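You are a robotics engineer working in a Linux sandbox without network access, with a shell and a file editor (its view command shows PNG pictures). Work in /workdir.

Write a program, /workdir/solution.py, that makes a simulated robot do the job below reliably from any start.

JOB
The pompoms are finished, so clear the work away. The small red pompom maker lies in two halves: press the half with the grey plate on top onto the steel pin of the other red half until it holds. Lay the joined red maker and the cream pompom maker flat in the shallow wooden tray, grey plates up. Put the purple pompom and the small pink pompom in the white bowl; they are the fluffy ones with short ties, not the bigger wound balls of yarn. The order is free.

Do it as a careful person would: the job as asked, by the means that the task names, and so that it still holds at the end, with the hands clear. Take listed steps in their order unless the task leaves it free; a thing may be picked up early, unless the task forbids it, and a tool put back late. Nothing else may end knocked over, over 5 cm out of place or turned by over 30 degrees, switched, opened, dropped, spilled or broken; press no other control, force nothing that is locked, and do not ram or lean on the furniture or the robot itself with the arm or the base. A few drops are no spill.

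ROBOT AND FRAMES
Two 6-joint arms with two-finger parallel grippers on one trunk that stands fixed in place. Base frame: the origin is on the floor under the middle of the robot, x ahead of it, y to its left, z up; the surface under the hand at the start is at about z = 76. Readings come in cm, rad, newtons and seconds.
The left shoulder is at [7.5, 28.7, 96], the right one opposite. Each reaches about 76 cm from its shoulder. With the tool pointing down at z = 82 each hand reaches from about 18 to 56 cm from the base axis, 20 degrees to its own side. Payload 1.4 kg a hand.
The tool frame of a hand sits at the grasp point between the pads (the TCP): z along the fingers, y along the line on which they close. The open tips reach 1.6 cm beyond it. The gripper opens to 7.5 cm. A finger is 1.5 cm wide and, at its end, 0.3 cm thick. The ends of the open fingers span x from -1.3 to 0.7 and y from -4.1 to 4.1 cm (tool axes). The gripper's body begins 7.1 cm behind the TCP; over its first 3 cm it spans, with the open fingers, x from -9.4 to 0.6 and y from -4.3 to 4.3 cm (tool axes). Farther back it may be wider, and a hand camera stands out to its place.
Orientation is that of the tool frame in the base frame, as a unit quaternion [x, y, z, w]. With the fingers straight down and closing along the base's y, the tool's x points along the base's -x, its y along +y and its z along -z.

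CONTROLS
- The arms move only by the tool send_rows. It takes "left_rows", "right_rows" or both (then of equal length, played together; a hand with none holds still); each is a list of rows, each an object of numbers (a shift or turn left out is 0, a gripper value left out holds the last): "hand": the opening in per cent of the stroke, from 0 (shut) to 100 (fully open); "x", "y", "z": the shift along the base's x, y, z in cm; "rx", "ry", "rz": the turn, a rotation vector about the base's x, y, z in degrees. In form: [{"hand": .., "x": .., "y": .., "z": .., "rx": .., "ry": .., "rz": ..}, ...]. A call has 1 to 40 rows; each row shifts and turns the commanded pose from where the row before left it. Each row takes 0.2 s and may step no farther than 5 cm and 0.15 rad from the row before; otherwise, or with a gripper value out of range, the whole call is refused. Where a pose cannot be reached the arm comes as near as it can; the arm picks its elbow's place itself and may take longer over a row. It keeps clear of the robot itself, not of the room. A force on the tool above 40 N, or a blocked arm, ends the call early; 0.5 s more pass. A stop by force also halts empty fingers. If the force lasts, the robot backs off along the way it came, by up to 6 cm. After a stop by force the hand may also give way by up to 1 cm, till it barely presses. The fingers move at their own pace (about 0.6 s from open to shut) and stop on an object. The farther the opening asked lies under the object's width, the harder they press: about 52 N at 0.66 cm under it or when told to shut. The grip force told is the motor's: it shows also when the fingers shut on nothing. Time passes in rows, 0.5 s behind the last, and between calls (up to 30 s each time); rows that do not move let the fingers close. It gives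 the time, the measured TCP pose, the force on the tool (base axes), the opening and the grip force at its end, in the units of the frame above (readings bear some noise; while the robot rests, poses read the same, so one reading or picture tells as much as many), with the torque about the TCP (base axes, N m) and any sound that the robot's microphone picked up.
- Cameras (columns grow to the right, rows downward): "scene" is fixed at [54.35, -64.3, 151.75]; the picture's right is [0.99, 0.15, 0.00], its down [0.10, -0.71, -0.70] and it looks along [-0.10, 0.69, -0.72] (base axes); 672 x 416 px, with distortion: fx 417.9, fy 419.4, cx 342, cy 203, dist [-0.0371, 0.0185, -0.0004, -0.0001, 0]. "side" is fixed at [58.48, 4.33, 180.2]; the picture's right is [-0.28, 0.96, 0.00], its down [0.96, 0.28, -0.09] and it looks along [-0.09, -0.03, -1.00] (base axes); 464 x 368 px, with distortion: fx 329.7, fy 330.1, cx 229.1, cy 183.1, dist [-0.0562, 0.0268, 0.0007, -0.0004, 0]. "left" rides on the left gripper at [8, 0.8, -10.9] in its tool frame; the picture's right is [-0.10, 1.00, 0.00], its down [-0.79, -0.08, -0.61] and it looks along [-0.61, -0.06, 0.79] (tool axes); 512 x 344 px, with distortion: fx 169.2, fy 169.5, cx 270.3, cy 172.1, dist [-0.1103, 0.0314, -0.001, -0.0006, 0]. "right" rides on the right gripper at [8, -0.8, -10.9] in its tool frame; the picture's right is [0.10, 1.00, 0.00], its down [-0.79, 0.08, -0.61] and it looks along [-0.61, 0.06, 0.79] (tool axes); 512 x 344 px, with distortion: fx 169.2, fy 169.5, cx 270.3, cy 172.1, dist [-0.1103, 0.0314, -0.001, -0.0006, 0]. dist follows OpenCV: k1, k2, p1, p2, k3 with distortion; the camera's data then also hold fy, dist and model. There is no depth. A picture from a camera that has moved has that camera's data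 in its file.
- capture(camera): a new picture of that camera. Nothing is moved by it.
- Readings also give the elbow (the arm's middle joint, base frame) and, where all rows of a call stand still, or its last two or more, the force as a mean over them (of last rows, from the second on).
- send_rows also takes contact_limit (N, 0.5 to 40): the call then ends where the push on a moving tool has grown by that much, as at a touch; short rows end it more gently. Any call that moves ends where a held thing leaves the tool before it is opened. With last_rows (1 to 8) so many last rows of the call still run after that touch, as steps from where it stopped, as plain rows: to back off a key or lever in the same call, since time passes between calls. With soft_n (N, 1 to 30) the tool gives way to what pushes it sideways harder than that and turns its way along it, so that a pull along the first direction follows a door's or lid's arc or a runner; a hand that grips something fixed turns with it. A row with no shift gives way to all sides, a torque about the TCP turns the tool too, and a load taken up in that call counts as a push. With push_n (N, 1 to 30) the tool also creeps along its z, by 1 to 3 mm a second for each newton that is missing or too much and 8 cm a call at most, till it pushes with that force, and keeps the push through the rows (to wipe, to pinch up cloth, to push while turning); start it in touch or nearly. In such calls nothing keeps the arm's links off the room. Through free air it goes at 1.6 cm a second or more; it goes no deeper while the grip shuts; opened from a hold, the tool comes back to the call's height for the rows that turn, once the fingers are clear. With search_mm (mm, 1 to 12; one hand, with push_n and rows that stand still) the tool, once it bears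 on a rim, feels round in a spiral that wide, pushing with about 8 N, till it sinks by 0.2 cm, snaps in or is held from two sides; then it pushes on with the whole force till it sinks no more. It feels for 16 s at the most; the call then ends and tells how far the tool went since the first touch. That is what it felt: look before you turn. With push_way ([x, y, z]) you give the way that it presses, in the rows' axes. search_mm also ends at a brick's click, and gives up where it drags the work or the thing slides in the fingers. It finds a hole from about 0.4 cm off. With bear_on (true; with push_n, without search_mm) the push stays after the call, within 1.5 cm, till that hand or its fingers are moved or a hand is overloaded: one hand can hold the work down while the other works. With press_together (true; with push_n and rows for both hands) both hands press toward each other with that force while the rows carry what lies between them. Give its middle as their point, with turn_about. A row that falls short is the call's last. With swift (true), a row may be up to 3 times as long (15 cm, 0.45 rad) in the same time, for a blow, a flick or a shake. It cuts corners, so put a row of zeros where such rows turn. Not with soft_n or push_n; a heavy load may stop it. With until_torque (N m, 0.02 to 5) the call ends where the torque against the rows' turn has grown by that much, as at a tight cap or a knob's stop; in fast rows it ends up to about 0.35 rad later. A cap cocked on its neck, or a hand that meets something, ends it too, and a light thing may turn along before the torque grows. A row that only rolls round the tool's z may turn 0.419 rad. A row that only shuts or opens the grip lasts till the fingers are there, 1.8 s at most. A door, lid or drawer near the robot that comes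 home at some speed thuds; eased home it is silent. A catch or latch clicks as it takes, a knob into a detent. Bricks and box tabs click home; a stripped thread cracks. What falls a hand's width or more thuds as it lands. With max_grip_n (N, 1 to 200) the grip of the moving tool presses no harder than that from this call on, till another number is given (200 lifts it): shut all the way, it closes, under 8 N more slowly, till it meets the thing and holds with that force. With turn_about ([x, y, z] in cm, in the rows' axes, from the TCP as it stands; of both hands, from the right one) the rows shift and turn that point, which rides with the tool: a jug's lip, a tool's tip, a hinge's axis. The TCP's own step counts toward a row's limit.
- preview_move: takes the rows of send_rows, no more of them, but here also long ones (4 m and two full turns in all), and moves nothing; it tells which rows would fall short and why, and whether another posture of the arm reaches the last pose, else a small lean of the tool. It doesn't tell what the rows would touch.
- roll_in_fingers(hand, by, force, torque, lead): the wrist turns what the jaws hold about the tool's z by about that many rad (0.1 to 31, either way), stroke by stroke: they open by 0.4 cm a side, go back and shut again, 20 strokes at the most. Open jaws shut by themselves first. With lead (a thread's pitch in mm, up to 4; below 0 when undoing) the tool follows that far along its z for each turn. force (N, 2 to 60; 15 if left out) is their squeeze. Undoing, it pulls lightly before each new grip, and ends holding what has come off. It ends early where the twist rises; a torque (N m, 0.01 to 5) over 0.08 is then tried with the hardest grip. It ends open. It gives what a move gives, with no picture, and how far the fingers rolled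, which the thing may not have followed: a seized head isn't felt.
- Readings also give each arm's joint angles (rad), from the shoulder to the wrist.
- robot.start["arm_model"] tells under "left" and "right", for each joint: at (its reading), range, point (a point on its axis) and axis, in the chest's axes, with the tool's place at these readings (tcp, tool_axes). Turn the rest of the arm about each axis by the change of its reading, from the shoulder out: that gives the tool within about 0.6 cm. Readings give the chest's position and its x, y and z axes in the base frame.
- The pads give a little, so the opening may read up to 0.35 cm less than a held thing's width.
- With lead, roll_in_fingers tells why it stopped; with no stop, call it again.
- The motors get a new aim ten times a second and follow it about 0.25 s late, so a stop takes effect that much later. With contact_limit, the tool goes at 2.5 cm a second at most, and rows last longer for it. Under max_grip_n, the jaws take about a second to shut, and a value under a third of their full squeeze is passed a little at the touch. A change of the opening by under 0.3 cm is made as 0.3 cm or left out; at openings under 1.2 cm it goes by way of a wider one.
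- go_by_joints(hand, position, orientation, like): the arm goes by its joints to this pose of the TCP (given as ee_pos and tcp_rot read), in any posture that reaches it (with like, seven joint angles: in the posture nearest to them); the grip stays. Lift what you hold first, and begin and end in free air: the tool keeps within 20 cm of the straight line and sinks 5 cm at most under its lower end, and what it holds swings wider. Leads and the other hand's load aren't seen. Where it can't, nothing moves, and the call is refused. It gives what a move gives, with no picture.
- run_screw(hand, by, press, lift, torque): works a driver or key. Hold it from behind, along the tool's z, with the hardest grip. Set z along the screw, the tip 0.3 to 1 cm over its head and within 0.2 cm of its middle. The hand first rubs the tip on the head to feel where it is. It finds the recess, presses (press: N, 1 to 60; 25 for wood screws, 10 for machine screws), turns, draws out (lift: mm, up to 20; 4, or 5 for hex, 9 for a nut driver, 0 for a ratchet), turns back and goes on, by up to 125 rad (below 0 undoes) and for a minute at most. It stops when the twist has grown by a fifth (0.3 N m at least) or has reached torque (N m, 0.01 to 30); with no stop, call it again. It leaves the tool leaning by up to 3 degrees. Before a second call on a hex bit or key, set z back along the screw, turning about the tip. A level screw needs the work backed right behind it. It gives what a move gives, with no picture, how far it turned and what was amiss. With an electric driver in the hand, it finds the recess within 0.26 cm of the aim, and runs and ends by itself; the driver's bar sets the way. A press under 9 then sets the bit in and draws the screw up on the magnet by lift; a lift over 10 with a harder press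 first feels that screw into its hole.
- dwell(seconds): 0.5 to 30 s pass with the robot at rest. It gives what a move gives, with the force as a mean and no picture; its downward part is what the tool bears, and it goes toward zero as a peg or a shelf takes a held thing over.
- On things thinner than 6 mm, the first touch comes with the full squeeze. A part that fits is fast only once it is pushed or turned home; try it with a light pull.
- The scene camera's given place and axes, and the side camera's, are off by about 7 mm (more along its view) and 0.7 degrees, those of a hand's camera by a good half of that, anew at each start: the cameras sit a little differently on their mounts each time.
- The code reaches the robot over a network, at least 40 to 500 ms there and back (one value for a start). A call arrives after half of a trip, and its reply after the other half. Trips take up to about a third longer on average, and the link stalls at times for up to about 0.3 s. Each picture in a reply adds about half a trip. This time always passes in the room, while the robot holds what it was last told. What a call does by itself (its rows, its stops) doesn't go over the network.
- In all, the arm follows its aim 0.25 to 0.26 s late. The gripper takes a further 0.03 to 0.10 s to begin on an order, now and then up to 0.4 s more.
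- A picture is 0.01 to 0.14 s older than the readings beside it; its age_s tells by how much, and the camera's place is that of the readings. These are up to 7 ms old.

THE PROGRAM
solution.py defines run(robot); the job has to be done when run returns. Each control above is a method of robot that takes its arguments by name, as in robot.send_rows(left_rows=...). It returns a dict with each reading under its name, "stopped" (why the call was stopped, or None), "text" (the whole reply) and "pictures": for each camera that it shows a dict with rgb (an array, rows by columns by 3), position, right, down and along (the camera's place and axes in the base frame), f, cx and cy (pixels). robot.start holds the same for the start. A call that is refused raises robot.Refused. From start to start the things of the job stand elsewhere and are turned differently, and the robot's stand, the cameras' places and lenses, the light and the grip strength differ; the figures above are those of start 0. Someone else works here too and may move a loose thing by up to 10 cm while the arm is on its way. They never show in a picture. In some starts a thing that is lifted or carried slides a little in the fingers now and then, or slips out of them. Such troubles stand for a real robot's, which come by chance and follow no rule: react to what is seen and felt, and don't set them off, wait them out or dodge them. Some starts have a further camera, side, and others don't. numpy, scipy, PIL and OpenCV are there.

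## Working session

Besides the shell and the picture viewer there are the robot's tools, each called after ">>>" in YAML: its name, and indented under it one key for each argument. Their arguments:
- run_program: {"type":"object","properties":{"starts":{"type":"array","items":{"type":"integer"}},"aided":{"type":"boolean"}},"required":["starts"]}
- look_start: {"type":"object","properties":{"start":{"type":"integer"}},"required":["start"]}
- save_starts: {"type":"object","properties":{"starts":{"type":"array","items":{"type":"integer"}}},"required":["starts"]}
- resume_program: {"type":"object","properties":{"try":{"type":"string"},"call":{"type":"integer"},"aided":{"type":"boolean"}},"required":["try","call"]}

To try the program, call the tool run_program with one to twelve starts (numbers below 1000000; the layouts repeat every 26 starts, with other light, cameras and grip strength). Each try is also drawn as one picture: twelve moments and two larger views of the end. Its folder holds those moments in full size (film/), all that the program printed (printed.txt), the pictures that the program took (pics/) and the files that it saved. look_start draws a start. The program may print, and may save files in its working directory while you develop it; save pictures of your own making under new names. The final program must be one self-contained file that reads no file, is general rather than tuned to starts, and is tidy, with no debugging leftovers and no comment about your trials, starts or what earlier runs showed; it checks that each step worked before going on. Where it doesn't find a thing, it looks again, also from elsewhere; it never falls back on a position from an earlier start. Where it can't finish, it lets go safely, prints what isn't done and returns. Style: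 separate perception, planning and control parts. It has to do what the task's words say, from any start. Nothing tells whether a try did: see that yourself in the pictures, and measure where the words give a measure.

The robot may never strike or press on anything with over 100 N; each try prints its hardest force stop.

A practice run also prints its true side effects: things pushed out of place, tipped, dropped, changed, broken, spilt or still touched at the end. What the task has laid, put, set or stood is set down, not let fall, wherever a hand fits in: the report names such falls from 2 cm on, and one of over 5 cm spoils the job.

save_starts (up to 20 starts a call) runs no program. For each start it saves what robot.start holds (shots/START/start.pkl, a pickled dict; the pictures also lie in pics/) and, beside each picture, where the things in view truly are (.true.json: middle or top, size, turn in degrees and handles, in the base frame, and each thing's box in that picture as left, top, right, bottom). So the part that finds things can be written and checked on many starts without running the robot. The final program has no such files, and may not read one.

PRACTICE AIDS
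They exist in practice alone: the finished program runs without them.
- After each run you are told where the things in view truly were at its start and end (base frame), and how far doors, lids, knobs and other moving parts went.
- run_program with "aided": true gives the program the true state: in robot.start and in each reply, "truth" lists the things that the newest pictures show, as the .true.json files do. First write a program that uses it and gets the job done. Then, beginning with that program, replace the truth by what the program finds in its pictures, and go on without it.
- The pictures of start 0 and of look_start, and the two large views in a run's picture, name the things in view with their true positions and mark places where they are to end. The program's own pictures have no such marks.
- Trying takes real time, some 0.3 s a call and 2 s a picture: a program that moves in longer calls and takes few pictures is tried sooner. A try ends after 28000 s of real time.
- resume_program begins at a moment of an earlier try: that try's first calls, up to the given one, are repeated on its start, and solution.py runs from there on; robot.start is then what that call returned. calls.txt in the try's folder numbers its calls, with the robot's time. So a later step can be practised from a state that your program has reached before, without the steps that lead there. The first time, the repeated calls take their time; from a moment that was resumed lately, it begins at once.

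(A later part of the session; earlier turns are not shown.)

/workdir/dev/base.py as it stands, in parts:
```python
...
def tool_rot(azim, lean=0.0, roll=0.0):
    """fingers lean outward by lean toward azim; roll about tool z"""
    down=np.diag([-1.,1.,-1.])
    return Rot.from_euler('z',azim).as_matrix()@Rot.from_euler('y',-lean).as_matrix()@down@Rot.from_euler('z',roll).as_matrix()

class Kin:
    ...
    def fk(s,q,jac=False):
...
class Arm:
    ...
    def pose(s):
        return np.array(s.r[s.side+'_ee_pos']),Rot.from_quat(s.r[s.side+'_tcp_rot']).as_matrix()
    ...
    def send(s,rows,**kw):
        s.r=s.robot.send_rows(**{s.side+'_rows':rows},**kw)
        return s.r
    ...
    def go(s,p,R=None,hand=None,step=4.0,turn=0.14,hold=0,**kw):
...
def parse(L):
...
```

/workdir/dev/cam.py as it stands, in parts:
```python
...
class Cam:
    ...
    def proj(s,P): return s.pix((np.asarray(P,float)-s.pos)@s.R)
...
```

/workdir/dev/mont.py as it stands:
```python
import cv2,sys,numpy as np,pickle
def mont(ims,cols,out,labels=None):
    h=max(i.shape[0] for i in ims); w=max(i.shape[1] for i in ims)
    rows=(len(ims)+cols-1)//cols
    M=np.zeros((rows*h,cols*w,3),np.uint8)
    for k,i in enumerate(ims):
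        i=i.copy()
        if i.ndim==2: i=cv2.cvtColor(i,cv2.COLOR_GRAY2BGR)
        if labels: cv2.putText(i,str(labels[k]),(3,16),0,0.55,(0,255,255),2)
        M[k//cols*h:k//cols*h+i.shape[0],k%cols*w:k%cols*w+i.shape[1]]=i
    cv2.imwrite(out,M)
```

```bash
cd /workdir; python3 -c "
import pickle,numpy as np,glob
np.set_printoptions(suppress=True,linewidth=200)
L=pickle.load(open(sorted(glob.glob('runs/*/log.pkl'))[-1],'rb'))
for t,cp,p,qc,q,F,R in L[::1]:
    print(t,(10*(cp-L[0][1])).round(1),(10*(p-L[0][2])).round(1),np.round(1000*(qc-q)).astype(int),np.round(1000*(q-L[0][4])).astype(int))
" | awk 'NR<=34 || NR%2==1'
```

```text
0 [0. 0. 0.] [0. 0. 0.] [  4  -6  30 -17   4  -5] [0 0 0 0 0 0]
x [1.5 0.  0. ] [-0.4  0.1 -0.5] [  2  -2  21 -12   4  -7] [ 0  0  2 -2  0  0]
x [3. 0. 0.] [-0.4  0.1 -0.5] [ 0  3 13 -9  4 -7] [ 0  0  2 -2  0 -2]
x [4.5 0.  0. ] [-0.3 -0.2 -0.6] [ 1  7  6 -6  4 -7] [-2  0  2 -2  0 -4]
x [6. 0. 0.] [ 0.3 -0.7 -0.4] [ 1 12 -2 -3  4 -5] [-4  0  2 -2  0 -7]
x [7.5 0.  0. ] [ 0.8 -1.1 -1.1] [-1 13 -5 -2  4 -5] [-4  3 -2  0  0 -9]
x [9. 0. 0.] [ 1.4 -1.1 -1.6] [ -1  13 -11   1   4  -5] [ -6   7  -4   0   0 -11]
x [10.5  0.   0. ] [ 3.1 -1.1 -1.4] [ -2  13 -11   1   4  -5] [ -7  12 -12   3   0 -13]
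x [12.  0.  0.] [ 4.  -0.6 -1.1] [ -4  15 -13   3   4  -7] [ -7  14 -18   5   0 -13]
x [10.5  0.   0. ] [ 4.  -0.4 -1. ] [-2 11 -5  0  4 -5] [ -7  14 -18   5   0 -13]
x [9. 0. 0.] [ 3.7  0.1 -0.8] [-1  8  3 -4  4 -3] [ -6  12 -18   5   0 -13]
x [7.5 0.  0. ] [ 2.  -0.8 -2.4] [ 1  4  3 -5  4 -1] [ -6  12 -11   3   0 -13]
x [6. 0. 0.] [ 0.3 -2.6 -3.8] [ 3  0  2 -7  4  1] [ -6  12  -2   2   0 -13]
x [4.5 0.  0. ] [-0.9 -1.7 -4.8] [ 3 -5  6 -8  4  3] [ -4  12   2   0   0 -13]
x [3. 0. 0.] [-1.8 -2.5 -5.3] [ 4 -9 10 -9  4  4] [ -4  12   5  -2   0 -13]
x [1.5 0.  0. ] [-3.5 -3.  -6.8] [  4 -14  11  -9   4   5] [ -2  12  12  -5   0 -11]
x [0. 0. 0.] [-6.8 -4.1 -8.3] [  5 -13   1  -6   4   3] [  0   7  29 -12   0  -7]
x [-1.5  0.   0. ] [-7.6 -3.8 -8. ] [  6 -12   3  -5   4   4] [  1   2  35 -16   0  -6]
x [-3.  0.  0.] [-9.8 -4.4 -7.4] [ 6 -8 -2 -3  4  4] [  3  -7  47 -21   0  -4]
x [-4.5  0.   0. ] [-11.3  -4.4  -7.9] [ 6 -9 -2 -4  4  4] [  5 -10  54 -23   0  -2]
x [-6.  0.  0.] [-12.7  -4.3  -7.9] [ 6 -9 -1 -4  4  4] [  7 -14  61 -26   0   0]
x [-7.5  0.   0. ] [-13.5  -3.4  -8. ] [  5 -14   4  -7   4   3] [ 10 -14  63 -26   0   3]
x [-9.  0.  0.] [-14.8  -3.5  -8. ] [  5 -15   6  -6   4   5] [ 12 -17  68 -30   0   3]
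x [-10.5   0.    0. ] [-15.8  -3.6  -7.9] [  5 -15   6  -6   4   5] [ 14 -21  75 -32   0   5]
x [-12.   0.   0.] [-17.3  -3.4  -7.9] [  6 -16   8  -6   4   4] [ 15 -24  80 -35   0   8]
x [-10.5   0.    0. ] [-17.1  -3.6  -7.9] [  4 -12   1  -3   4   3] [ 15 -24  80 -35   0   7]
x [-9.  0.  0.] [-17.   -3.9  -7.9] [ 2 -8 -6 -1  4  1] [ 15 -24  80 -35   0   7]
x [-7.5  0.   0. ] [-16.7  -4.   -8.2] [  1  -4 -13   2   4  -1] [ 14 -24  80 -35   0   7]
x [-6.  0.  0.] [-13.2  -2.6  -5.7] [ 1  1 -8  3  4 -3] [ 12 -24  68 -33   0   7]
x [-4.5  0.   0. ] [-11.4  -1.7  -4.5] [ 1  4 -9  5  4 -3] [ 10 -23  61 -32   0   5]
x [-3.  0.  0.] [-10.8  -1.1  -3.9] [ -3   8 -12   6   4  -5] [ 12 -23  57 -30   0   5]
x [-1.5  0.   0. ] [-9.  -0.9 -3. ] [ -3  13 -14   7   4  -5] [ 10 -23  52 -28   0   3]
x [0. 0. 0.] [-7.2  0.2 -2.8] [ -5  10 -10   5   4  -7] [ 10 -16  40 -23   0   3]
y [0.  1.5 0. ] [-6.6  1.1 -2.4] [ -2  11 -10   5   4  -4] [ 10 -14  35 -21   0   3]
y [0. 3. 0.] [-6.8  1.6 -2.3] [ -1  14 -14   7   4  -1] [ 12 -14  35 -21   0   3]
y [0. 6. 0.] [-5.8  3.6 -1.4] [  3  16 -13   6   4   3] [ 14 -10  24 -16   0   5]
y [0. 9. 0.] [-4.7  5.6 -1.2] [ 6 13 -9  2  4  6] [17 -2  9 -7  0  8]
y [ 0. 12.  0.] [-5.   8.5 -1.3] [  5  14 -10   3   4   6] [24  3  0 -4  0 14]
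y [0. 9. 0.] [-4.8  8.3 -1.4] [ 1  8  0 -1  4  0] [22  3  0 -4  0 14]
y [0. 6. 0.] [-4.2  6.6 -1.9] [-2  4  7 -2  4 -4] [19  2  3 -7  0 12]
y [0. 3. 0.] [-6.8  3.2 -4.3] [-4 -2  5 -6  4 -6] [15  2 15 -7  0  8]
y [0. 0. 0.] [-7.4  0.  -6.4] [-5 -8  2 -4  4 -7] [ 10   2  28 -14   0   3]
y [ 0. -3.  0.] [-8.  -3.2 -8. ] [ -5 -14   5  -4   4  -9] [  3   2  35 -18   0  -2]
y [ 0. -6.  0.] [-7.8 -6.8 -8.4] [ -4 -13   5  -5   4  -6] [ -4  -4  45 -21   0 -11]
y [ 0. -9.  0.] [ -8.  -10.   -8.4] [ -3 -13   2  -3   4  -5] [-11 -10  57 -26   0 -18]
y [  0. -12.   0.] [ -8.1 -13.2  -8.6] [ -2 -12   0  -3   4  -4] [-18 -16  68 -30   0 -25]
y [ 0. -9.  0.] [ -8.6 -12.2  -8.4] [ 0 -7 -7  1  4  0] [-14 -16  66 -30   0 -23]
y [ 0. -6.  0.] [ -8.6 -10.7  -8. ] [  3  -2 -14   4   4   3] [-11 -16  64 -30   0 -20]
y [ 0. -3.  0.] [-6.2 -6.1 -5.6] [  2   2 -10   6   4   3] [ -4 -14  50 -28   0 -14]
y [0. 0. 0.] [-6.7 -2.9 -4. ] [  2   8 -13   7   4   2] [  3 -14  43 -25   0  -6]
z [0. 0. 3.] [-6.5 -2.8 -2.4] [  2   5 -10   8   4   2] [  3 -16  36 -16   0  -6]
z [0. 0. 6.] [-7.6 -3.1 -1.5] [  2   0 -12   7   4   2] [  3 -16  33  -5   0  -6]
z [0. 0. 9.] [-6.9 -2.8  0.8] [ 2 -5 -8  6  4  2] [  3 -16  24   5   0  -6]
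z [ 0.  0. 12.] [-7.7 -3.1  1.6] [  2 -10 -10   9   4   2] [  3 -16  21  12   0  -6]
z [0. 0. 9.] [-7.2 -3.3  1.6] [ 4 -5 -5  2  4  2] [  1 -16  21  10   0  -6]
z [0. 0. 6.] [-6.2 -2.   1.4] [ 2  0 -1 -1  4  2] [  3 -16  22   3   0  -6]
z [0. 0. 3.] [-4.9 -1.7  0.8] [ 4  5  4 -6  4  2] [  1 -16  22  -2   0  -6]
z [0. 0. 0.] [-4.9 -2.  -1.1] [ 4 10 -3 -2  4  2] [  1 -16  33 -16   0  -6]
z [ 0.  0. -3.] [-3.8 -1.1 -2.3] [ 4 13  2 -2  4  1] [  1 -14  33 -25   0  -6]
z [ 0.  0. -6.] [-3.9 -1.  -5.2] [ 4 13 -1 -2  4  1] [  1  -9  40 -35   0  -6]
z [ 0.  0. -9.] [-3.8 -1.1 -8.6] [ 2  9  4 -6  4  2] [  3   0  40 -40   0  -6]
z [  0.   0. -12.] [ -4.1  -0.7 -10.5] [  2  12   6 -10   4   2] [  3   3  42 -46   0  -6]
z [ 0.  0. -9.] [ -4.2  -0.7 -10.5] [2 6 1 0 4 2] [  3   3  42 -46   0  -6]
z [ 0.  0. -6.] [ -4.3  -0.9 -10.4] [ 2  2 -3  7  4  2] [  3   2  42 -44   0  -6]
z [ 0.  0. -3.] [-6.6 -2.6 -9.7] [ 2 -3 -7  5  4  2] [  3   2  42 -32   0  -6]
z [0. 0. 0.] [-7.4 -3.5 -9.7] [  4  -8 -11   8   4   2] [  1   2  42 -26   0  -6]
```

```bash
cd /workdir; python3 -c "
import sys; sys.path.insert(0,'dev')
from base import *
np.set_printoptions(suppress=True,linewidth=200)
L=pickle.load(open('runs/005_start1/log.pkl','rb'))
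k=Kin(pickle.load(open('shots/1/start.pkl','rb')),'right')
Rc=tool_rot(np.pi/2)
for t,cp,p,qc,q,F,R in L[:34]:
    pf,Rf,J,_=k.fk(q,True)
    e=np.linalg.solve(J,np.r_[cp-p,Rot.from_matrix(Rc@R.T).as_rotvec()])
    print(t,(10*(p-cp)).round(1),(10*(pf-p)).round(1),np.round(1000*e).astype(int),q,F)
"
```

```text
0 [5.5 1.7 4.2] [-0.7  0.3  0.1] [  6  -7  32 -17   4  -3] [ 0.578  0.658  1.578  0.899  1.567 -0.984] [0.0, 1.5, 2.1]
x [3.6 1.8 3.7] [-0.5  0.1  0.1] [  3  -2  21 -12   4  -4] [ 0.578  0.658  1.58   0.897  1.567 -0.984] [-0.6, 0.2, 1.4]
x [2.1 1.8 3.7] [-0.4  0.1  0.1] [ 1  2 14 -8  4 -6] [ 0.578  0.658  1.58   0.897  1.567 -0.986] [-0.3, -0.2, 1.2]
x [0.7 1.5 3.6] [-0.  -0.3  0.2] [ 0  7  6 -5  4 -7] [ 0.576  0.658  1.58   0.897  1.567 -0.988] [-1.2, -1.2, 0.8]
x [-0.2  1.   3.8] [-0.1 -0.5  0. ] [-1 11 -1 -3  4 -6] [ 0.574  0.658  1.58   0.897  1.567 -0.991] [-1.3, -0.6, 0.9]
x [-1.2  0.6  3.1] [-0.1  0.1  0.5] [-2 10 -3 -3  3 -4] [ 0.574  0.661  1.576  0.899  1.567 -0.993] [-4.4, -2.3, 0.2]
x [-2.1  0.6  2.6] [-0.2 -0.5 -0.1] [-3 12 -9  0  3 -6] [ 0.572  0.665  1.574  0.899  1.567 -0.995] [-4.7, -1.9, 1.2]
x [-1.9  0.6  2.8] [-0.4 -0.1 -0.4] [-2 12 -8 -1  3 -5] [ 0.571  0.67   1.566  0.902  1.567 -0.997] [-4.6, -1.8, 0.2]
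x [-2.5  1.1  3.1] [-0.2  0.1 -0.2] [-4 13 -8 -1  3 -7] [ 0.571  0.672  1.56   0.904  1.567 -0.997] [-3.7, -2.1, 0.5]
x [-1.   1.3  3.2] [-0.2 -0.1 -0.3] [-3 11 -3 -1  1 -6] [ 0.571  0.672  1.56   0.904  1.567 -0.997] [-2.6, -1.0, -0.2]
x [0.2 1.8 3.4] [ 0.1 -0.1  0.3] [-2  8  2 -3  4 -3] [ 0.572  0.67   1.56   0.904  1.567 -0.997] [3.6, 2.4, 1.2]
x [0.  0.9 1.8] [ 0.2 -0.2  0.4] [-1  2  4 -5  2 -4] [ 0.572  0.67   1.567  0.902  1.567 -0.997] [3.8, 1.6, 0.2]
x [-0.2 -0.9  0.4] [-0.5  0.  -0.1] [ 3 -1  4 -7  3  1] [ 0.572  0.67   1.576  0.901  1.567 -0.997] [4.5, 4.1, -0.6]
x [ 0.1  0.  -0.6] [-0.5 -0.7  0. ] [ 1 -5  6 -6  3  1] [ 0.574  0.67   1.58   0.899  1.567 -0.997] [2.1, 1.5, -0.7]
x [ 0.7 -0.8 -1.1] [-0.  -0.2 -0.1] [  3 -10  12 -10   2   3] [ 0.574  0.67   1.583  0.897  1.567 -0.997] [4.6, 3.5, -0.2]
x [ 0.5 -1.3 -2.6] [-0.2  0.1 -0.1] [  5 -15  13 -11   3   5] [ 0.576  0.67   1.59   0.894  1.567 -0.995] [4.2, 2.4, 0.4]
x [-1.3 -2.4 -4.1] [-0.4 -0.1 -0.4] [  4 -14   4  -7   3   2] [ 0.578  0.665  1.607  0.887  1.567 -0.991] [7.9, 3.4, -1.6]
x [-0.6 -2.1 -3.8] [-0.2 -0.3 -0.2] [  5 -14   5  -7   3   5] [ 0.579  0.66   1.613  0.883  1.567 -0.99 ] [3.8, 1.1, -0.5]
x [-1.3 -2.7 -3.2] [ 0.1  0.  -0. ] [ 4 -8 -3 -2  1  4] [ 0.581  0.651  1.625  0.878  1.567 -0.988] [6.4, 4.1, -1.6]
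x [-1.3 -2.7 -3.7] [-0.2 -0.2  0.1] [  5 -11   1  -5   3   2] [ 0.583  0.648  1.632  0.876  1.567 -0.986] [4.2, 2.2, -1.9]
x [-1.2 -2.6 -3.7] [-0.2 -0.3  0.1] [  5 -11   1  -5   3   2] [ 0.585  0.644  1.639  0.873  1.567 -0.984] [3.8, 2.5, -1.1]
x [-0.5 -1.7 -3.8] [-0.7 -0.6 -0.2] [  4 -15   8  -7   3   2] [ 0.588  0.644  1.641  0.873  1.567 -0.981] [5.0, 1.3, 0.0]
x [-0.3 -1.8 -3.8] [-0.  -0.  -0.3] [  5 -15   8  -7   3   5] [ 0.59   0.641  1.646  0.869  1.567 -0.981] [3.7, 1.9, -0.2]
x [ 0.2 -1.9 -3.7] [-0.7 -0.1 -0.4] [  6 -16  10  -8   3   6] [ 0.592  0.637  1.653  0.867  1.567 -0.979] [5.2, 2.6, -2.3]
x [ 0.2 -1.7 -3.7] [-0.  -0.3 -0.4] [  5 -17  10  -9   3   5] [ 0.593  0.634  1.658  0.864  1.567 -0.976] [3.6, 1.9, -0.5]
x [-1.1 -1.9 -3.7] [-0.2 -0.1 -0.4] [  4 -13   3  -6   3   4] [ 0.593  0.634  1.658  0.864  1.567 -0.977] [3.1, 2.4, -1.1]
x [-2.5 -2.2 -3.7] [-0.3  0.2 -0.4] [ 3 -8 -4 -3  3  0] [ 0.593  0.634  1.658  0.864  1.567 -0.977] [1.2, 0.7, -0.9]
x [-3.7 -2.3 -4. ] [-0.4 -0.  -0.1] [  1  -5 -10   1   3  -2] [ 0.592  0.634  1.658  0.864  1.567 -0.977] [-0.7, -0.2, -0.7]
x [-1.7 -0.9 -1.5] [-0.4  0.  -0.2] [ 1  0 -6  2  3 -2] [ 0.59   0.634  1.646  0.866  1.567 -0.977] [-2.5, -1.2, 0.1]
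x [-1.4  0.  -0.3] [ 0.  -0.4 -0.3] [-1  3 -6  3  2 -4] [ 0.588  0.635  1.639  0.867  1.567 -0.979] [-5.3, -2.0, -0.4]
x [-2.3  0.6  0.3] [-0.2  0.2 -0. ] [ -3   7 -10   5   2  -6] [ 0.59   0.635  1.635  0.869  1.567 -0.979] [-4.7, -1.9, 0.0]
x [-2.   0.8  1.2] [-0.5  0.1  0.1] [ -3  11 -12   7   3  -6] [ 0.588  0.635  1.63   0.871  1.567 -0.981] [-5.6, -2.9, -0.7]
x [-1.7  1.9  1.4] [-0.6  0.1 -0. ] [-5 10 -9  7  3 -7] [ 0.588  0.642  1.618  0.876  1.567 -0.981] [-5.6, -2.9, 0.6]
y [-1.1  1.3  1.8] [-0.4 -0.3 -0.1] [-3 10 -8  5  3 -5] [ 0.588  0.644  1.613  0.878  1.567 -0.981] [-4.6, -2.1, 0.0]
```

```bash
cd /workdir; cat > dev/e4.py <<'E'

def run(robot):
    import io,contextlib
    o=parse(robot.start['truth'])
    a=Arm(robot,'right'); log=[]
    def snap(tag,cam='right'):
        r=robot.capture(camera=cam); log.append((tag,r['pictures'][cam],a.r,r['truth'])); pickle.dump(log,open('log.pkl','wb')); return parse(r['truth'])
    def settle(p,n=10,tol=0.05):
        for i in range(n):
            e=p-a.pose()[0]
            if np.abs(e[:2]).max()<tol and abs(e[2])<0.2: break
            a.go(a.cp+0.7*e)
        return i,(p-a.pose()[0]).round(2)
    quiet=lambda:contextlib.redirect_stdout(io.StringIO())
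    pin=np.array(o['pin']['centre']); half=np.array(o['half']['centre'])
    R=tool_rot(np.pi/2)
    with quiet():
        a.go(half+[0,0,12],R); a.go(half+[0,0,3.0],R); snap('pre')
        settle(half+[0,0,2.0],tol=0.15)
        a.go([a.cp[0],a.cp[1],76.8],step=0.5)
        zg=a.pose()[0][2]
        a.go(a.cp+[0,0,0.5])
        a.send([{'hand':0}]); snap('grip'); zg=a.pose()[0][2]
        a.go(a.cp+[0,0,8]); t=snap('lift')
        off=np.array(t['half']['centre'])-a.pose()[0]
        a.go(pin-off+[0,0,7]); snap('high')
        a.go(pin-off+[0,0,4.0]); 
    want=np.random.default_rng(int(time.time())).normal(size=2); want=np.r_[want/np.linalg.norm(want)*OFFSET,3.2]
    for k in range(3):
        t=snap('hover'); 
        if 'half' not in t: t=snap('hover','side')
        e=pin+want-np.array(t['half']['centre'])
        with quiet(): s=settle(a.pose()[0]+e)
        print('e',e.round(2),s)
    t=snap('hover'); print('OFF',(np.array(t['half']['centre'])-pin).round(2),'tilt',t['half']['tilt'],'z',a.pose()[0][2]-zg)
    p0=a.pose()[0]
    r=a.send([{'x':0.0}]*3,push_n=25,search_mm=4)
    print([l for l in r['text'].split('\n') if not l.startswith(('left','chest','right_j','right_el'))], (a.pose()[0]-p0).round(2))
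    t=snap('pressed'); print('after',t.get('half',{}).get('centre'),t.get('pin',{}).get('centre'),pin)
    r=a.send([{'z':1.0}]*5); t=snap('pulled');  print('pulled',t.get('half',{}).get('centre'),t.get('pin',{}).get('centre'),(a.pose()[0]-p0).round(2))
OFFSET=0.15
E
cat dev/base.py dev/e4.py > solution.py
```

```text
(no output)
```

>>> run_program:
  starts: [1,3]
  aided: true

```text
start 1: the program ran to its end; ended at 67 s after 44 calls; force stops 0; side effects: maker red upper a is still touched; maker red upper b is still touched; picture: runs/006_start1/film.png
truly, at the start (base frame, cm): pompom maker middle [39.1, -7.9, 76.8], turned 98.0 degrees; wooden tray top [38.1, 19.8, 76.3], turned -79.0 degrees; pompom middle [70.9, -10.2, 78.6]; bowl top [66.3, -27.4, 76.8], turned -7.0 degrees; pompom middle [58.3, 10.0, 78.0]; wooden tray middle [38.1, 19.8, 77.5], turned -79.0 degrees; red second lower arch middle [38.5, -8.3, 77.1], turned to 0.0 degrees (shut 0.0, open 180.0); red first lower arch middle [39.7, -7.5, 77.1], turned to 0.0 degrees (shut 0.0, open 180.0); red first upper arch middle [45.3, -22.4, 76.5], turned to 0.0 degrees (shut 0.0, open 180.0); pompom maker half middle [46.0, -22.0, 76.8], turned -90.0 degrees; red second upper arch middle [46.7, -21.7, 76.5], turned to 0.0 degrees (shut 0.0, open 180.0)
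truly, at the end (base frame, cm): pompom maker middle [38.7, -8.4, 76.8], turned 98.0 degrees; wooden tray top [38.1, 19.8, 76.3], turned -79.0 degrees; pompom maker middle [62.0, -4.0, 76.8], turned -90.0 degrees; pompom middle [70.9, -10.2, 78.6]; bowl top [66.3, -27.4, 76.8], turned -7.0 degrees; pompom middle [58.3, 10.0, 78.0]; pompom maker half middle [38.2, -7.9, 80.1], turned -87.0 degrees; red first upper arch middle [37.6, -8.3, 79.8], turned to -0.0 degrees (shut 0.0, open 180.0); red second upper arch middle [38.9, -7.5, 79.8], turned to -0.0 degrees (shut 0.0, open 180.0); red second lower arch middle [38.1, -8.9, 77.1], turned to 0.0 degrees (shut 0.0, open 180.0); red first lower arch middle [39.3, -8.0, 77.1], turned to 0.0 degrees (shut 0.0, open 180.0); cream first upper arch middle [60.9, -4.3, 78.1], turned to 0.0 degrees (shut 0.0, open 180.0); cream first lower arch middle [60.9, -4.3, 77.2], turned to 0.0 degrees (shut 0.0, open 180.0); pompom maker half middle [62.0, -4.0, 78.5], turned -90.0 degrees; cream second upper arch middle [63.1, -3.7, 78.1], turned to 0.0 degrees (shut 0.0, open 180.0); cream second lower arch middle [63.1, -3.7, 77.2], turned to 0.0 degrees (shut 0.0, open 180.0)
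truly, parts that move: red second lower arch turns from 0 (shut) to 180 (open) degrees: 0 at the start, 0 to 0.1 on the way, 0 at the end; red first lower arch turns from 0 (shut) to 180 (open) degrees: 0 at the start, 0 to 0 on the way, 0 at the end; red first upper arch turns from 0 (shut) to 180 (open) degrees: 0 at the start, 0 to 0 on the way, -0 at the end; red second upper arch turns from 0 (shut) to 180 (open) degrees: 0 at the start, 0 to 0 on the way, -0 at the end; cream first upper arch turns from 0 (shut) to 180 (open) degrees: 0 at the start, 0 to 0 on the way, 0 at the end; cream first lower arch turns from 0 (shut) to 180 (open) degrees: 0 at the start, 0 to 0 on the way, 0 at the end; cream second upper arch turns from 0 (shut) to 180 (open) degrees: 0 at the start, 0 to 0 on the way, 0 at the end; cream second lower arch turns from 0 (shut) to 180 (open) degrees: 0 at the start, 0 to 0 on the way, 0 at the end
e [-0.05 -0.36 -1.  ] (9, array([-0.01,  0.03,  0.05]))
e [0.05 0.04 0.  ] (1, array([ 0.  ,  0.02, -0.02]))
e [-0.05 -0.06  0.  ] (9, array([ 0.01, -0.03, -0.09]))
OFF [0.  0.1 3.3] tilt 2 z 3.3799999999999955
['time_s: 64.1', 'right_ee_pos: [39.49, -7.64, 79.18]', 'right_tcp_rot: [0.709, -0.704, 0.018, -0.013]', 'right_contact_force: [2.7, 2.8, 12.1]', 'right_mean force: [-0.74, -0.39, 9.83]', 'right_torque: [-0.01, 0.19, -0.05]', 'right_grip_width: 4.47', 'right_grip_force: 55.6', "right joints allow a turn about the tool's z of: [2.967, -1.047]", 'the right tool went since the first touch: [-0.03, 0.07, -0.02]'] [ 0.23  0.31 -1.76]
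after [39.4, -7.6, 78.4] [39.1, -8.1, 76.8] [39.1 -7.9 76.8]
pulled [38.2, -7.9, 80.1] [38.7, -8.4, 76.8] [-0.81 -0.12  0.06]

start 3: the program ran to its end; ended at 38 s after 26 calls; force stops 0; side effects: maker red upper a is still touched; maker red upper b is still touched; picture: runs/006_start3/film.png
truly, at the start (base frame, cm): pompom maker middle [43.0, -10.3, 76.8], turned 144.0 degrees; wooden tray top [32.8, 19.9, 76.3], turned -49.0 degrees; pompom middle [65.9, -10.2, 78.6]; bowl top [68.4, -27.8, 76.8], turned 179.0 degrees; pompom middle [53.3, 10.0, 78.0]; wooden tray middle [32.8, 19.9, 77.5], turned -49.0 degrees; pompom maker half middle [41.0, -22.0, 76.8], turned -90.0 degrees; red second lower arch middle [42.9, -11.1, 77.1], turned to 0.0 degrees (shut 0.0, open 180.0); red first upper arch middle [40.3, -22.4, 76.5], turned to 0.0 degrees (shut 0.0, open 180.0); red first lower arch middle [43.1, -9.6, 77.1], turned to 0.0 degrees (shut 0.0, open 180.0); red second upper arch middle [41.7, -21.7, 76.5], turned to 0.0 degrees (shut 0.0, open 180.0); cream first upper arch middle [55.9, -4.3, 78.1], turned to 0.0 degrees (shut 0.0, open 180.0); pompom maker half middle [57.0, -4.0, 78.5], turned -90.0 degrees; cream first lower arch middle [55.9, -4.3, 77.2], turned to 0.0 degrees (shut 0.0, open 180.0); cream second upper arch middle [58.1, -3.7, 78.1], turned to 0.0 degrees (shut 0.0, open 180.0); cream second lower arch middle [58.1, -3.7, 77.2], turned to 0.0 degrees (shut 0.0, open 180.0)
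truly, at the end (base frame, cm): pompom maker middle [43.0, -10.5, 80.7], turned 144.0 degrees; wooden tray top [32.8, 19.9, 76.3], turned -49.0 degrees; pompom maker middle [57.0, -4.0, 76.8], turned -90.0 degrees; pompom middle [65.9, -10.2, 78.6]; bowl top [68.4, -27.8, 76.8], turned 179.0 degrees; pompom middle [53.3, 10.0, 78.0]; pompom maker half middle [43.0, -10.6, 82.4], turned -90.0 degrees; red first upper arch middle [42.3, -10.9, 82.1], turned to -0.0 degrees (shut 0.0, open 180.0); red second upper arch middle [43.7, -10.2, 82.1], turned to -0.0 degrees (shut 0.0, open 180.0); red second lower arch middle [42.9, -11.3, 81.0], turned to 0.0 degrees (shut 0.0, open 180.0); red first lower arch middle [43.1, -9.8, 81.0], turned to -0.0 degrees (shut 0.0, open 180.0); cream first upper arch middle [55.9, -4.3, 78.1], turned to 0.0 degrees (shut 0.0, open 180.0); cream first lower arch middle [55.9, -4.3, 77.2], turned to 0.0 degrees (shut 0.0, open 180.0); pompom maker half middle [57.0, -4.0, 78.5], turned -90.0 degrees; cream second upper arch middle [58.1, -3.7, 78.1], turned to 0.0 degrees (shut 0.0, open 180.0); cream second lower arch middle [58.1, -3.7, 77.2], turned to 0.0 degrees (shut 0.0, open 180.0)
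truly, parts that move: red second lower arch turns from 0 (shut) to 180 (open) degrees: 0 at the start, 0 to 0 on the way, 0 at the end; red first upper arch turns from 0 (shut) to 180 (open) degrees: 0 at the start, 0 to 0 on the way, -0 at the end; red first lower arch turns from 0 (shut) to 180 (open) degrees: 0 at the start, 0 to 0 on the way, -0 at the end; red second upper arch turns from 0 (shut) to 180 (open) degrees: 0 at the start, 0 to 0 on the way, -0 at the end; cream first upper arch turns from 0 (shut) to 180 (open) degrees: 0 at the start, 0 to 0 on the way, 0 at the end; cream first lower arch turns from 0 (shut) to 180 (open) degrees: 0 at the start, 0 to 0 on the way, 0 at the end; cream second upper arch turns from 0 (shut) to 180 (open) degrees: 0 at the start, 0 to 0 on the way, 0 at the end; cream second lower arch turns from 0 (shut) to 180 (open) degrees: 0 at the start, 0 to 0 on the way, 0 at the end
e [-0.15  0.2  -1.4 ] (4, array([ 0.04, -0.03,  0.03]))
e [ 0.05 -0.    0.  ] (0, array([ 0.05, -0.  ,  0.  ]))
e [ 0.05 -0.    0.1 ] (0, array([ 0.05, -0.  ,  0.1 ]))
OFF [0.1 0.  3.1] tilt 1 z 3.25
['time_s: 35.0', 'right_ee_pos: [42.71, -10.23, 79.41]', 'right_tcp_rot: [-0.707, 0.707, -0.013, 0.008]', 'right_contact_force: [1.0, 1.3, 2.0]', 'right_mean force: [-0.79, -0.14, 9.62]', 'right_torque: [-0.07, 0.03, 0.0]', 'right_grip_width: 4.51', 'right_grip_force: 50.7', "right joints allow a turn about the tool's z of: [3.142, -1.047]", 'the right tool went since the first touch: [-0.37, -0.41, -0.13]', 'heard: snap', 'stopped in row 3 (right hand): it sank and bears again, or is held from two sides; the commanded pose is now the measured one'] [-0.22 -0.49 -1.51]
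after [42.8, -10.7, 78.5] [42.8, -10.6, 76.8] [ 43.  -10.3  76.8]
pulled [43.0, -10.6, 82.4] [43.0, -10.5, 80.7] [-0.09 -0.43  2.42]
```

```bash
cd /workdir; cat > dev/e5.py <<'E'

def run(robot):
    a=Arm(robot,'right'); b=Arm(robot,'left'); log=[]
    def snap(tag,cam='left'):
        r=robot.capture(camera=cam); log.append((tag,r['pictures'][cam],a.r,b.r)); pickle.dump(log,open('log.pkl','wb'))
    CAM=np.array([8,0.8,-10.9])
    a.go([42,-10,90],tool_rot(0.0))
    R=tool_rot(-np.pi/2,1.35); c=np.array([41,12,97.]); p=c-R@CAM
    b.go([38,15,104],tool_rot(-np.pi/2,0.3))
    b.go(p+[0,6,0],R); snap('far')
    b.go(p,R); snap('side')
    a.go([42,-10,90],tool_rot(np.pi/2)); snap('front')
    a.go([42,-10,90],hand=0); snap('frontshut')
    a.go([42,-10,90],tool_rot(0)); snap('sideshut')
    snap('own','right')
    a.go([42,-10,90],hand=50); snap('own50','right')
E
cat dev/base.py dev/e5.py > solution.py
```

```text
(no output)
```

>>> run_program:
  starts: [3]

```text
start 3: the program ran to its end; ended at 22 s after 15 calls; force stops 0; side effects: none; picture: runs/007_start3/film.png
truly, at the start (base frame, cm): pompom maker middle [43.0, -10.3, 76.8], turned 144.0 degrees; wooden tray top [32.8, 19.9, 76.3], turned -49.0 degrees; pompom middle [65.9, -10.2, 78.6]; bowl top [68.4, -27.8, 76.8], turned 179.0 degrees; pompom middle [53.3, 10.0, 78.0]; wooden tray middle [32.8, 19.9, 77.5], turned -49.0 degrees; pompom maker half middle [41.0, -22.0, 76.8], turned -90.0 degrees; red second lower arch middle [42.9, -11.1, 77.1], turned to 0.0 degrees (shut 0.0, open 180.0); red first upper arch middle [40.3, -22.4, 76.5], turned to 0.0 degrees (shut 0.0, open 180.0); red first lower arch middle [43.1, -9.6, 77.1], turned to 0.0 degrees (shut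 0.0, open 180.0); red second upper arch middle [41.7, -21.7, 76.5], turned to 0.0 degrees (shut 0.0, open 180.0); cream first upper arch middle [55.9, -4.3, 78.1], turned to 0.0 degrees (shut 0.0, open 180.0); pompom maker half middle [57.0, -4.0, 78.5], turned -90.0 degrees; cream first lower arch middle [55.9, -4.3, 77.2], turned to 0.0 degrees (shut 0.0, open 180.0); cream second upper arch middle [58.1, -3.7, 78.1], turned to 0.0 degrees (shut 0.0, open 180.0); cream second lower arch middle [58.1, -3.7, 77.2], turned to 0.0 degrees (shut 0.0, open 180.0)
truly, at the end (base frame, cm): pompom maker middle [43.0, -10.3, 76.8], turned 144.0 degrees; wooden tray top [32.8, 19.9, 76.3], turned -49.0 degrees; pompom middle [65.9, -10.2, 78.6]; bowl top [68.4, -27.8, 76.8], turned 179.0 degrees; pompom middle [53.3, 10.0, 78.0]; red second lower arch middle [42.9, -11.1, 77.1], turned to 0.0 degrees (shut 0.0, open 180.0); red first lower arch middle [43.1, -9.6, 77.1], turned to 0.0 degrees (shut 0.0, open 180.0); pompom maker half middle [41.0, -22.0, 76.8], turned -90.0 degrees; red second upper arch middle [41.7, -21.7, 76.5], turned to 0.0 degrees (shut 0.0, open 180.0); red first upper arch middle [40.3, -22.4, 76.5], turned to 0.0 degrees (shut 0.0, open 180.0); cream first upper arch middle [55.9, -4.3, 78.1], turned to 0.0 degrees (shut 0.0, open 180.0); pompom maker half middle [57.0, -4.0, 78.5], turned -90.0 degrees; cream first lower arch middle [55.9, -4.3, 77.2], turned to 0.0 degrees (shut 0.0, open 180.0); cream second upper arch middle [58.1, -3.7, 78.1], turned to 0.0 degrees (shut 0.0, open 180.0); cream second lower arch middle [58.1, -3.7, 77.2], turned to 0.0 degrees (shut 0.0, open 180.0); pompom tie middle [58.0, 7.3, 76.4]
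truly, parts that move: red second lower arch turns from 0 (shut) to 180 (open) degrees: 0 at the start, 0 to 0 on the way, 0 at the end; red first upper arch turns from 0 (shut) to 180 (open) degrees: 0 at the start, 0 to 0 on the way, 0 at the end; red first lower arch turns from 0 (shut) to 180 (open) degrees: 0 at the start, 0 to 0 on the way, 0 at the end; red second upper arch turns from 0 (shut) to 180 (open) degrees: 0 at the start, 0 to 0 on the way, 0 at the end; cream first upper arch turns from 0 (shut) to 180 (open) degrees: 0 at the start, 0 to 0 on the way, 0 at the end; cream first lower arch turns from 0 (shut) to 180 (open) degrees: 0 at the start, 0 to 0 on the way, 0 at the end; cream second upper arch turns from 0 (shut) to 180 (open) degrees: 0 at the start, 0 to 0 on the way, 0 at the end; cream second lower arch turns from 0 (shut) to 180 (open) degrees: 0 at the start, 0 to 0 on the way, 0 at the end
right cmd [ 42. -10.  90.] err [-0.1   0.16  0.35] [ 0.23 -0.34 -0.23] F [0.7, 0.4, 0.7] w 7.5 stop None t 1.8 []
left cmd [ 38.  15. 104.] err [-0.09 -0.02  0.03] [ 0.28 -0.15  0.1 ] F [-5.5, 1.5, -3.8] w 7.5 stop None t 5.1 []
left cmd [ 40.2    5.61 102.42] err [ 0.24 -0.13 -0.42] [ 0.5   0.52 -0.  ] F [4.1, -0.9, 1.3] w 7.5 stop None t 7.5 []
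left cmd [ 40.2   -0.39 102.42] err [-0.29  0.24 -0.09] [ 0.09  0.62 -0.39] F [-5.7, 3.4, -1.1] w 7.5 stop None t 9.3 []
right cmd [ 42. -10.  90.] err [ 0.04 -0.16 -0.44] [-0.16  0.65 -0.65] F [5.6, 4.5, 1.8] w 7.5 stop None t 13.1 []
right cmd [ 42. -10.  90.] err [ 0.05 -0.12 -0.44] [-0.16  0.49 -0.65] F [-2.7, -1.5, -0.8] w 0.0 stop None t 15.1 []
right cmd [ 42. -10.  90.] err [-0.03  0.09 -0.4 ] [-0.23  0.69  0.46] F [1.4, 0.9, -0.4] w 0.0 stop None t 18.9 []
right cmd [ 42. -10.  90.] err [-0.01  0.08 -0.39] [-0.23  0.69  0.46] F [1.7, 2.6, 0.6] w 3.81 stop None t 21.2 []
```

```bash
cd /workdir; python3 -c "
import sys,glob; sys.path.insert(0,'dev')
from mont import *; from cam import *; from base import *
L=pickle.load(open(sorted(glob.glob('runs/*/log.pkl'))[-1],'rb'))
ims=[]
for t,pic,ar,br in L:
    if t not in('far','side','front','frontshut'): continue
    c=Cam(pic); p=np.array(ar['right_ee_pos']);R=Rot.from_quat(ar['right_tcp_rot']).as_matrix()
    k=22; u=np.arange(-16*k,16*k)/k; z=np.arange(-21*k,4*k)/k; U,Z=np.meshgrid(u,z)
    ax=0 if t in('far','side') else 1
    P=p+U[...,None]*R[:,ax]+Z[...,None]*R[:,2]
    uv=c.proj(P).astype(np.float32); im=cv2.remap(c.rgb[...,::-1].copy(),uv[...,0],uv[...,1],cv2.INTER_CUBIC)
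    im=(255*(im/255.)**0.6).astype(np.uint8)
    for g in range(-15,16,5):
        cv2.line(im,((g+16)*k,0),((g+16)*k,999),(0,200,0),1); cv2.putText(im,str(g),((g+16)*k+2,545),0,0.45,(0,0,255))
    for g in range(-20,4,5):
        cv2.line(im,(0,(g+21)*k),(999,(g+21)*k),(0,200,0),1); cv2.putText(im,str(g),(2,(g+21)*k-2),0,0.45,(0,0,255))
    ims.append(im); print(t,R.T@(c.pos-p))
mont(ims,2,'v/a.png')
"
```

```text
far [ 0.7842004 27.6311996 -5.9940002]
side [ 1.18960284 21.89061973 -6.27946757]
front [-22.16359725   1.58250535  -7.22672359]
frontshut [-22.11368128   1.56166444  -7.24067707]
```

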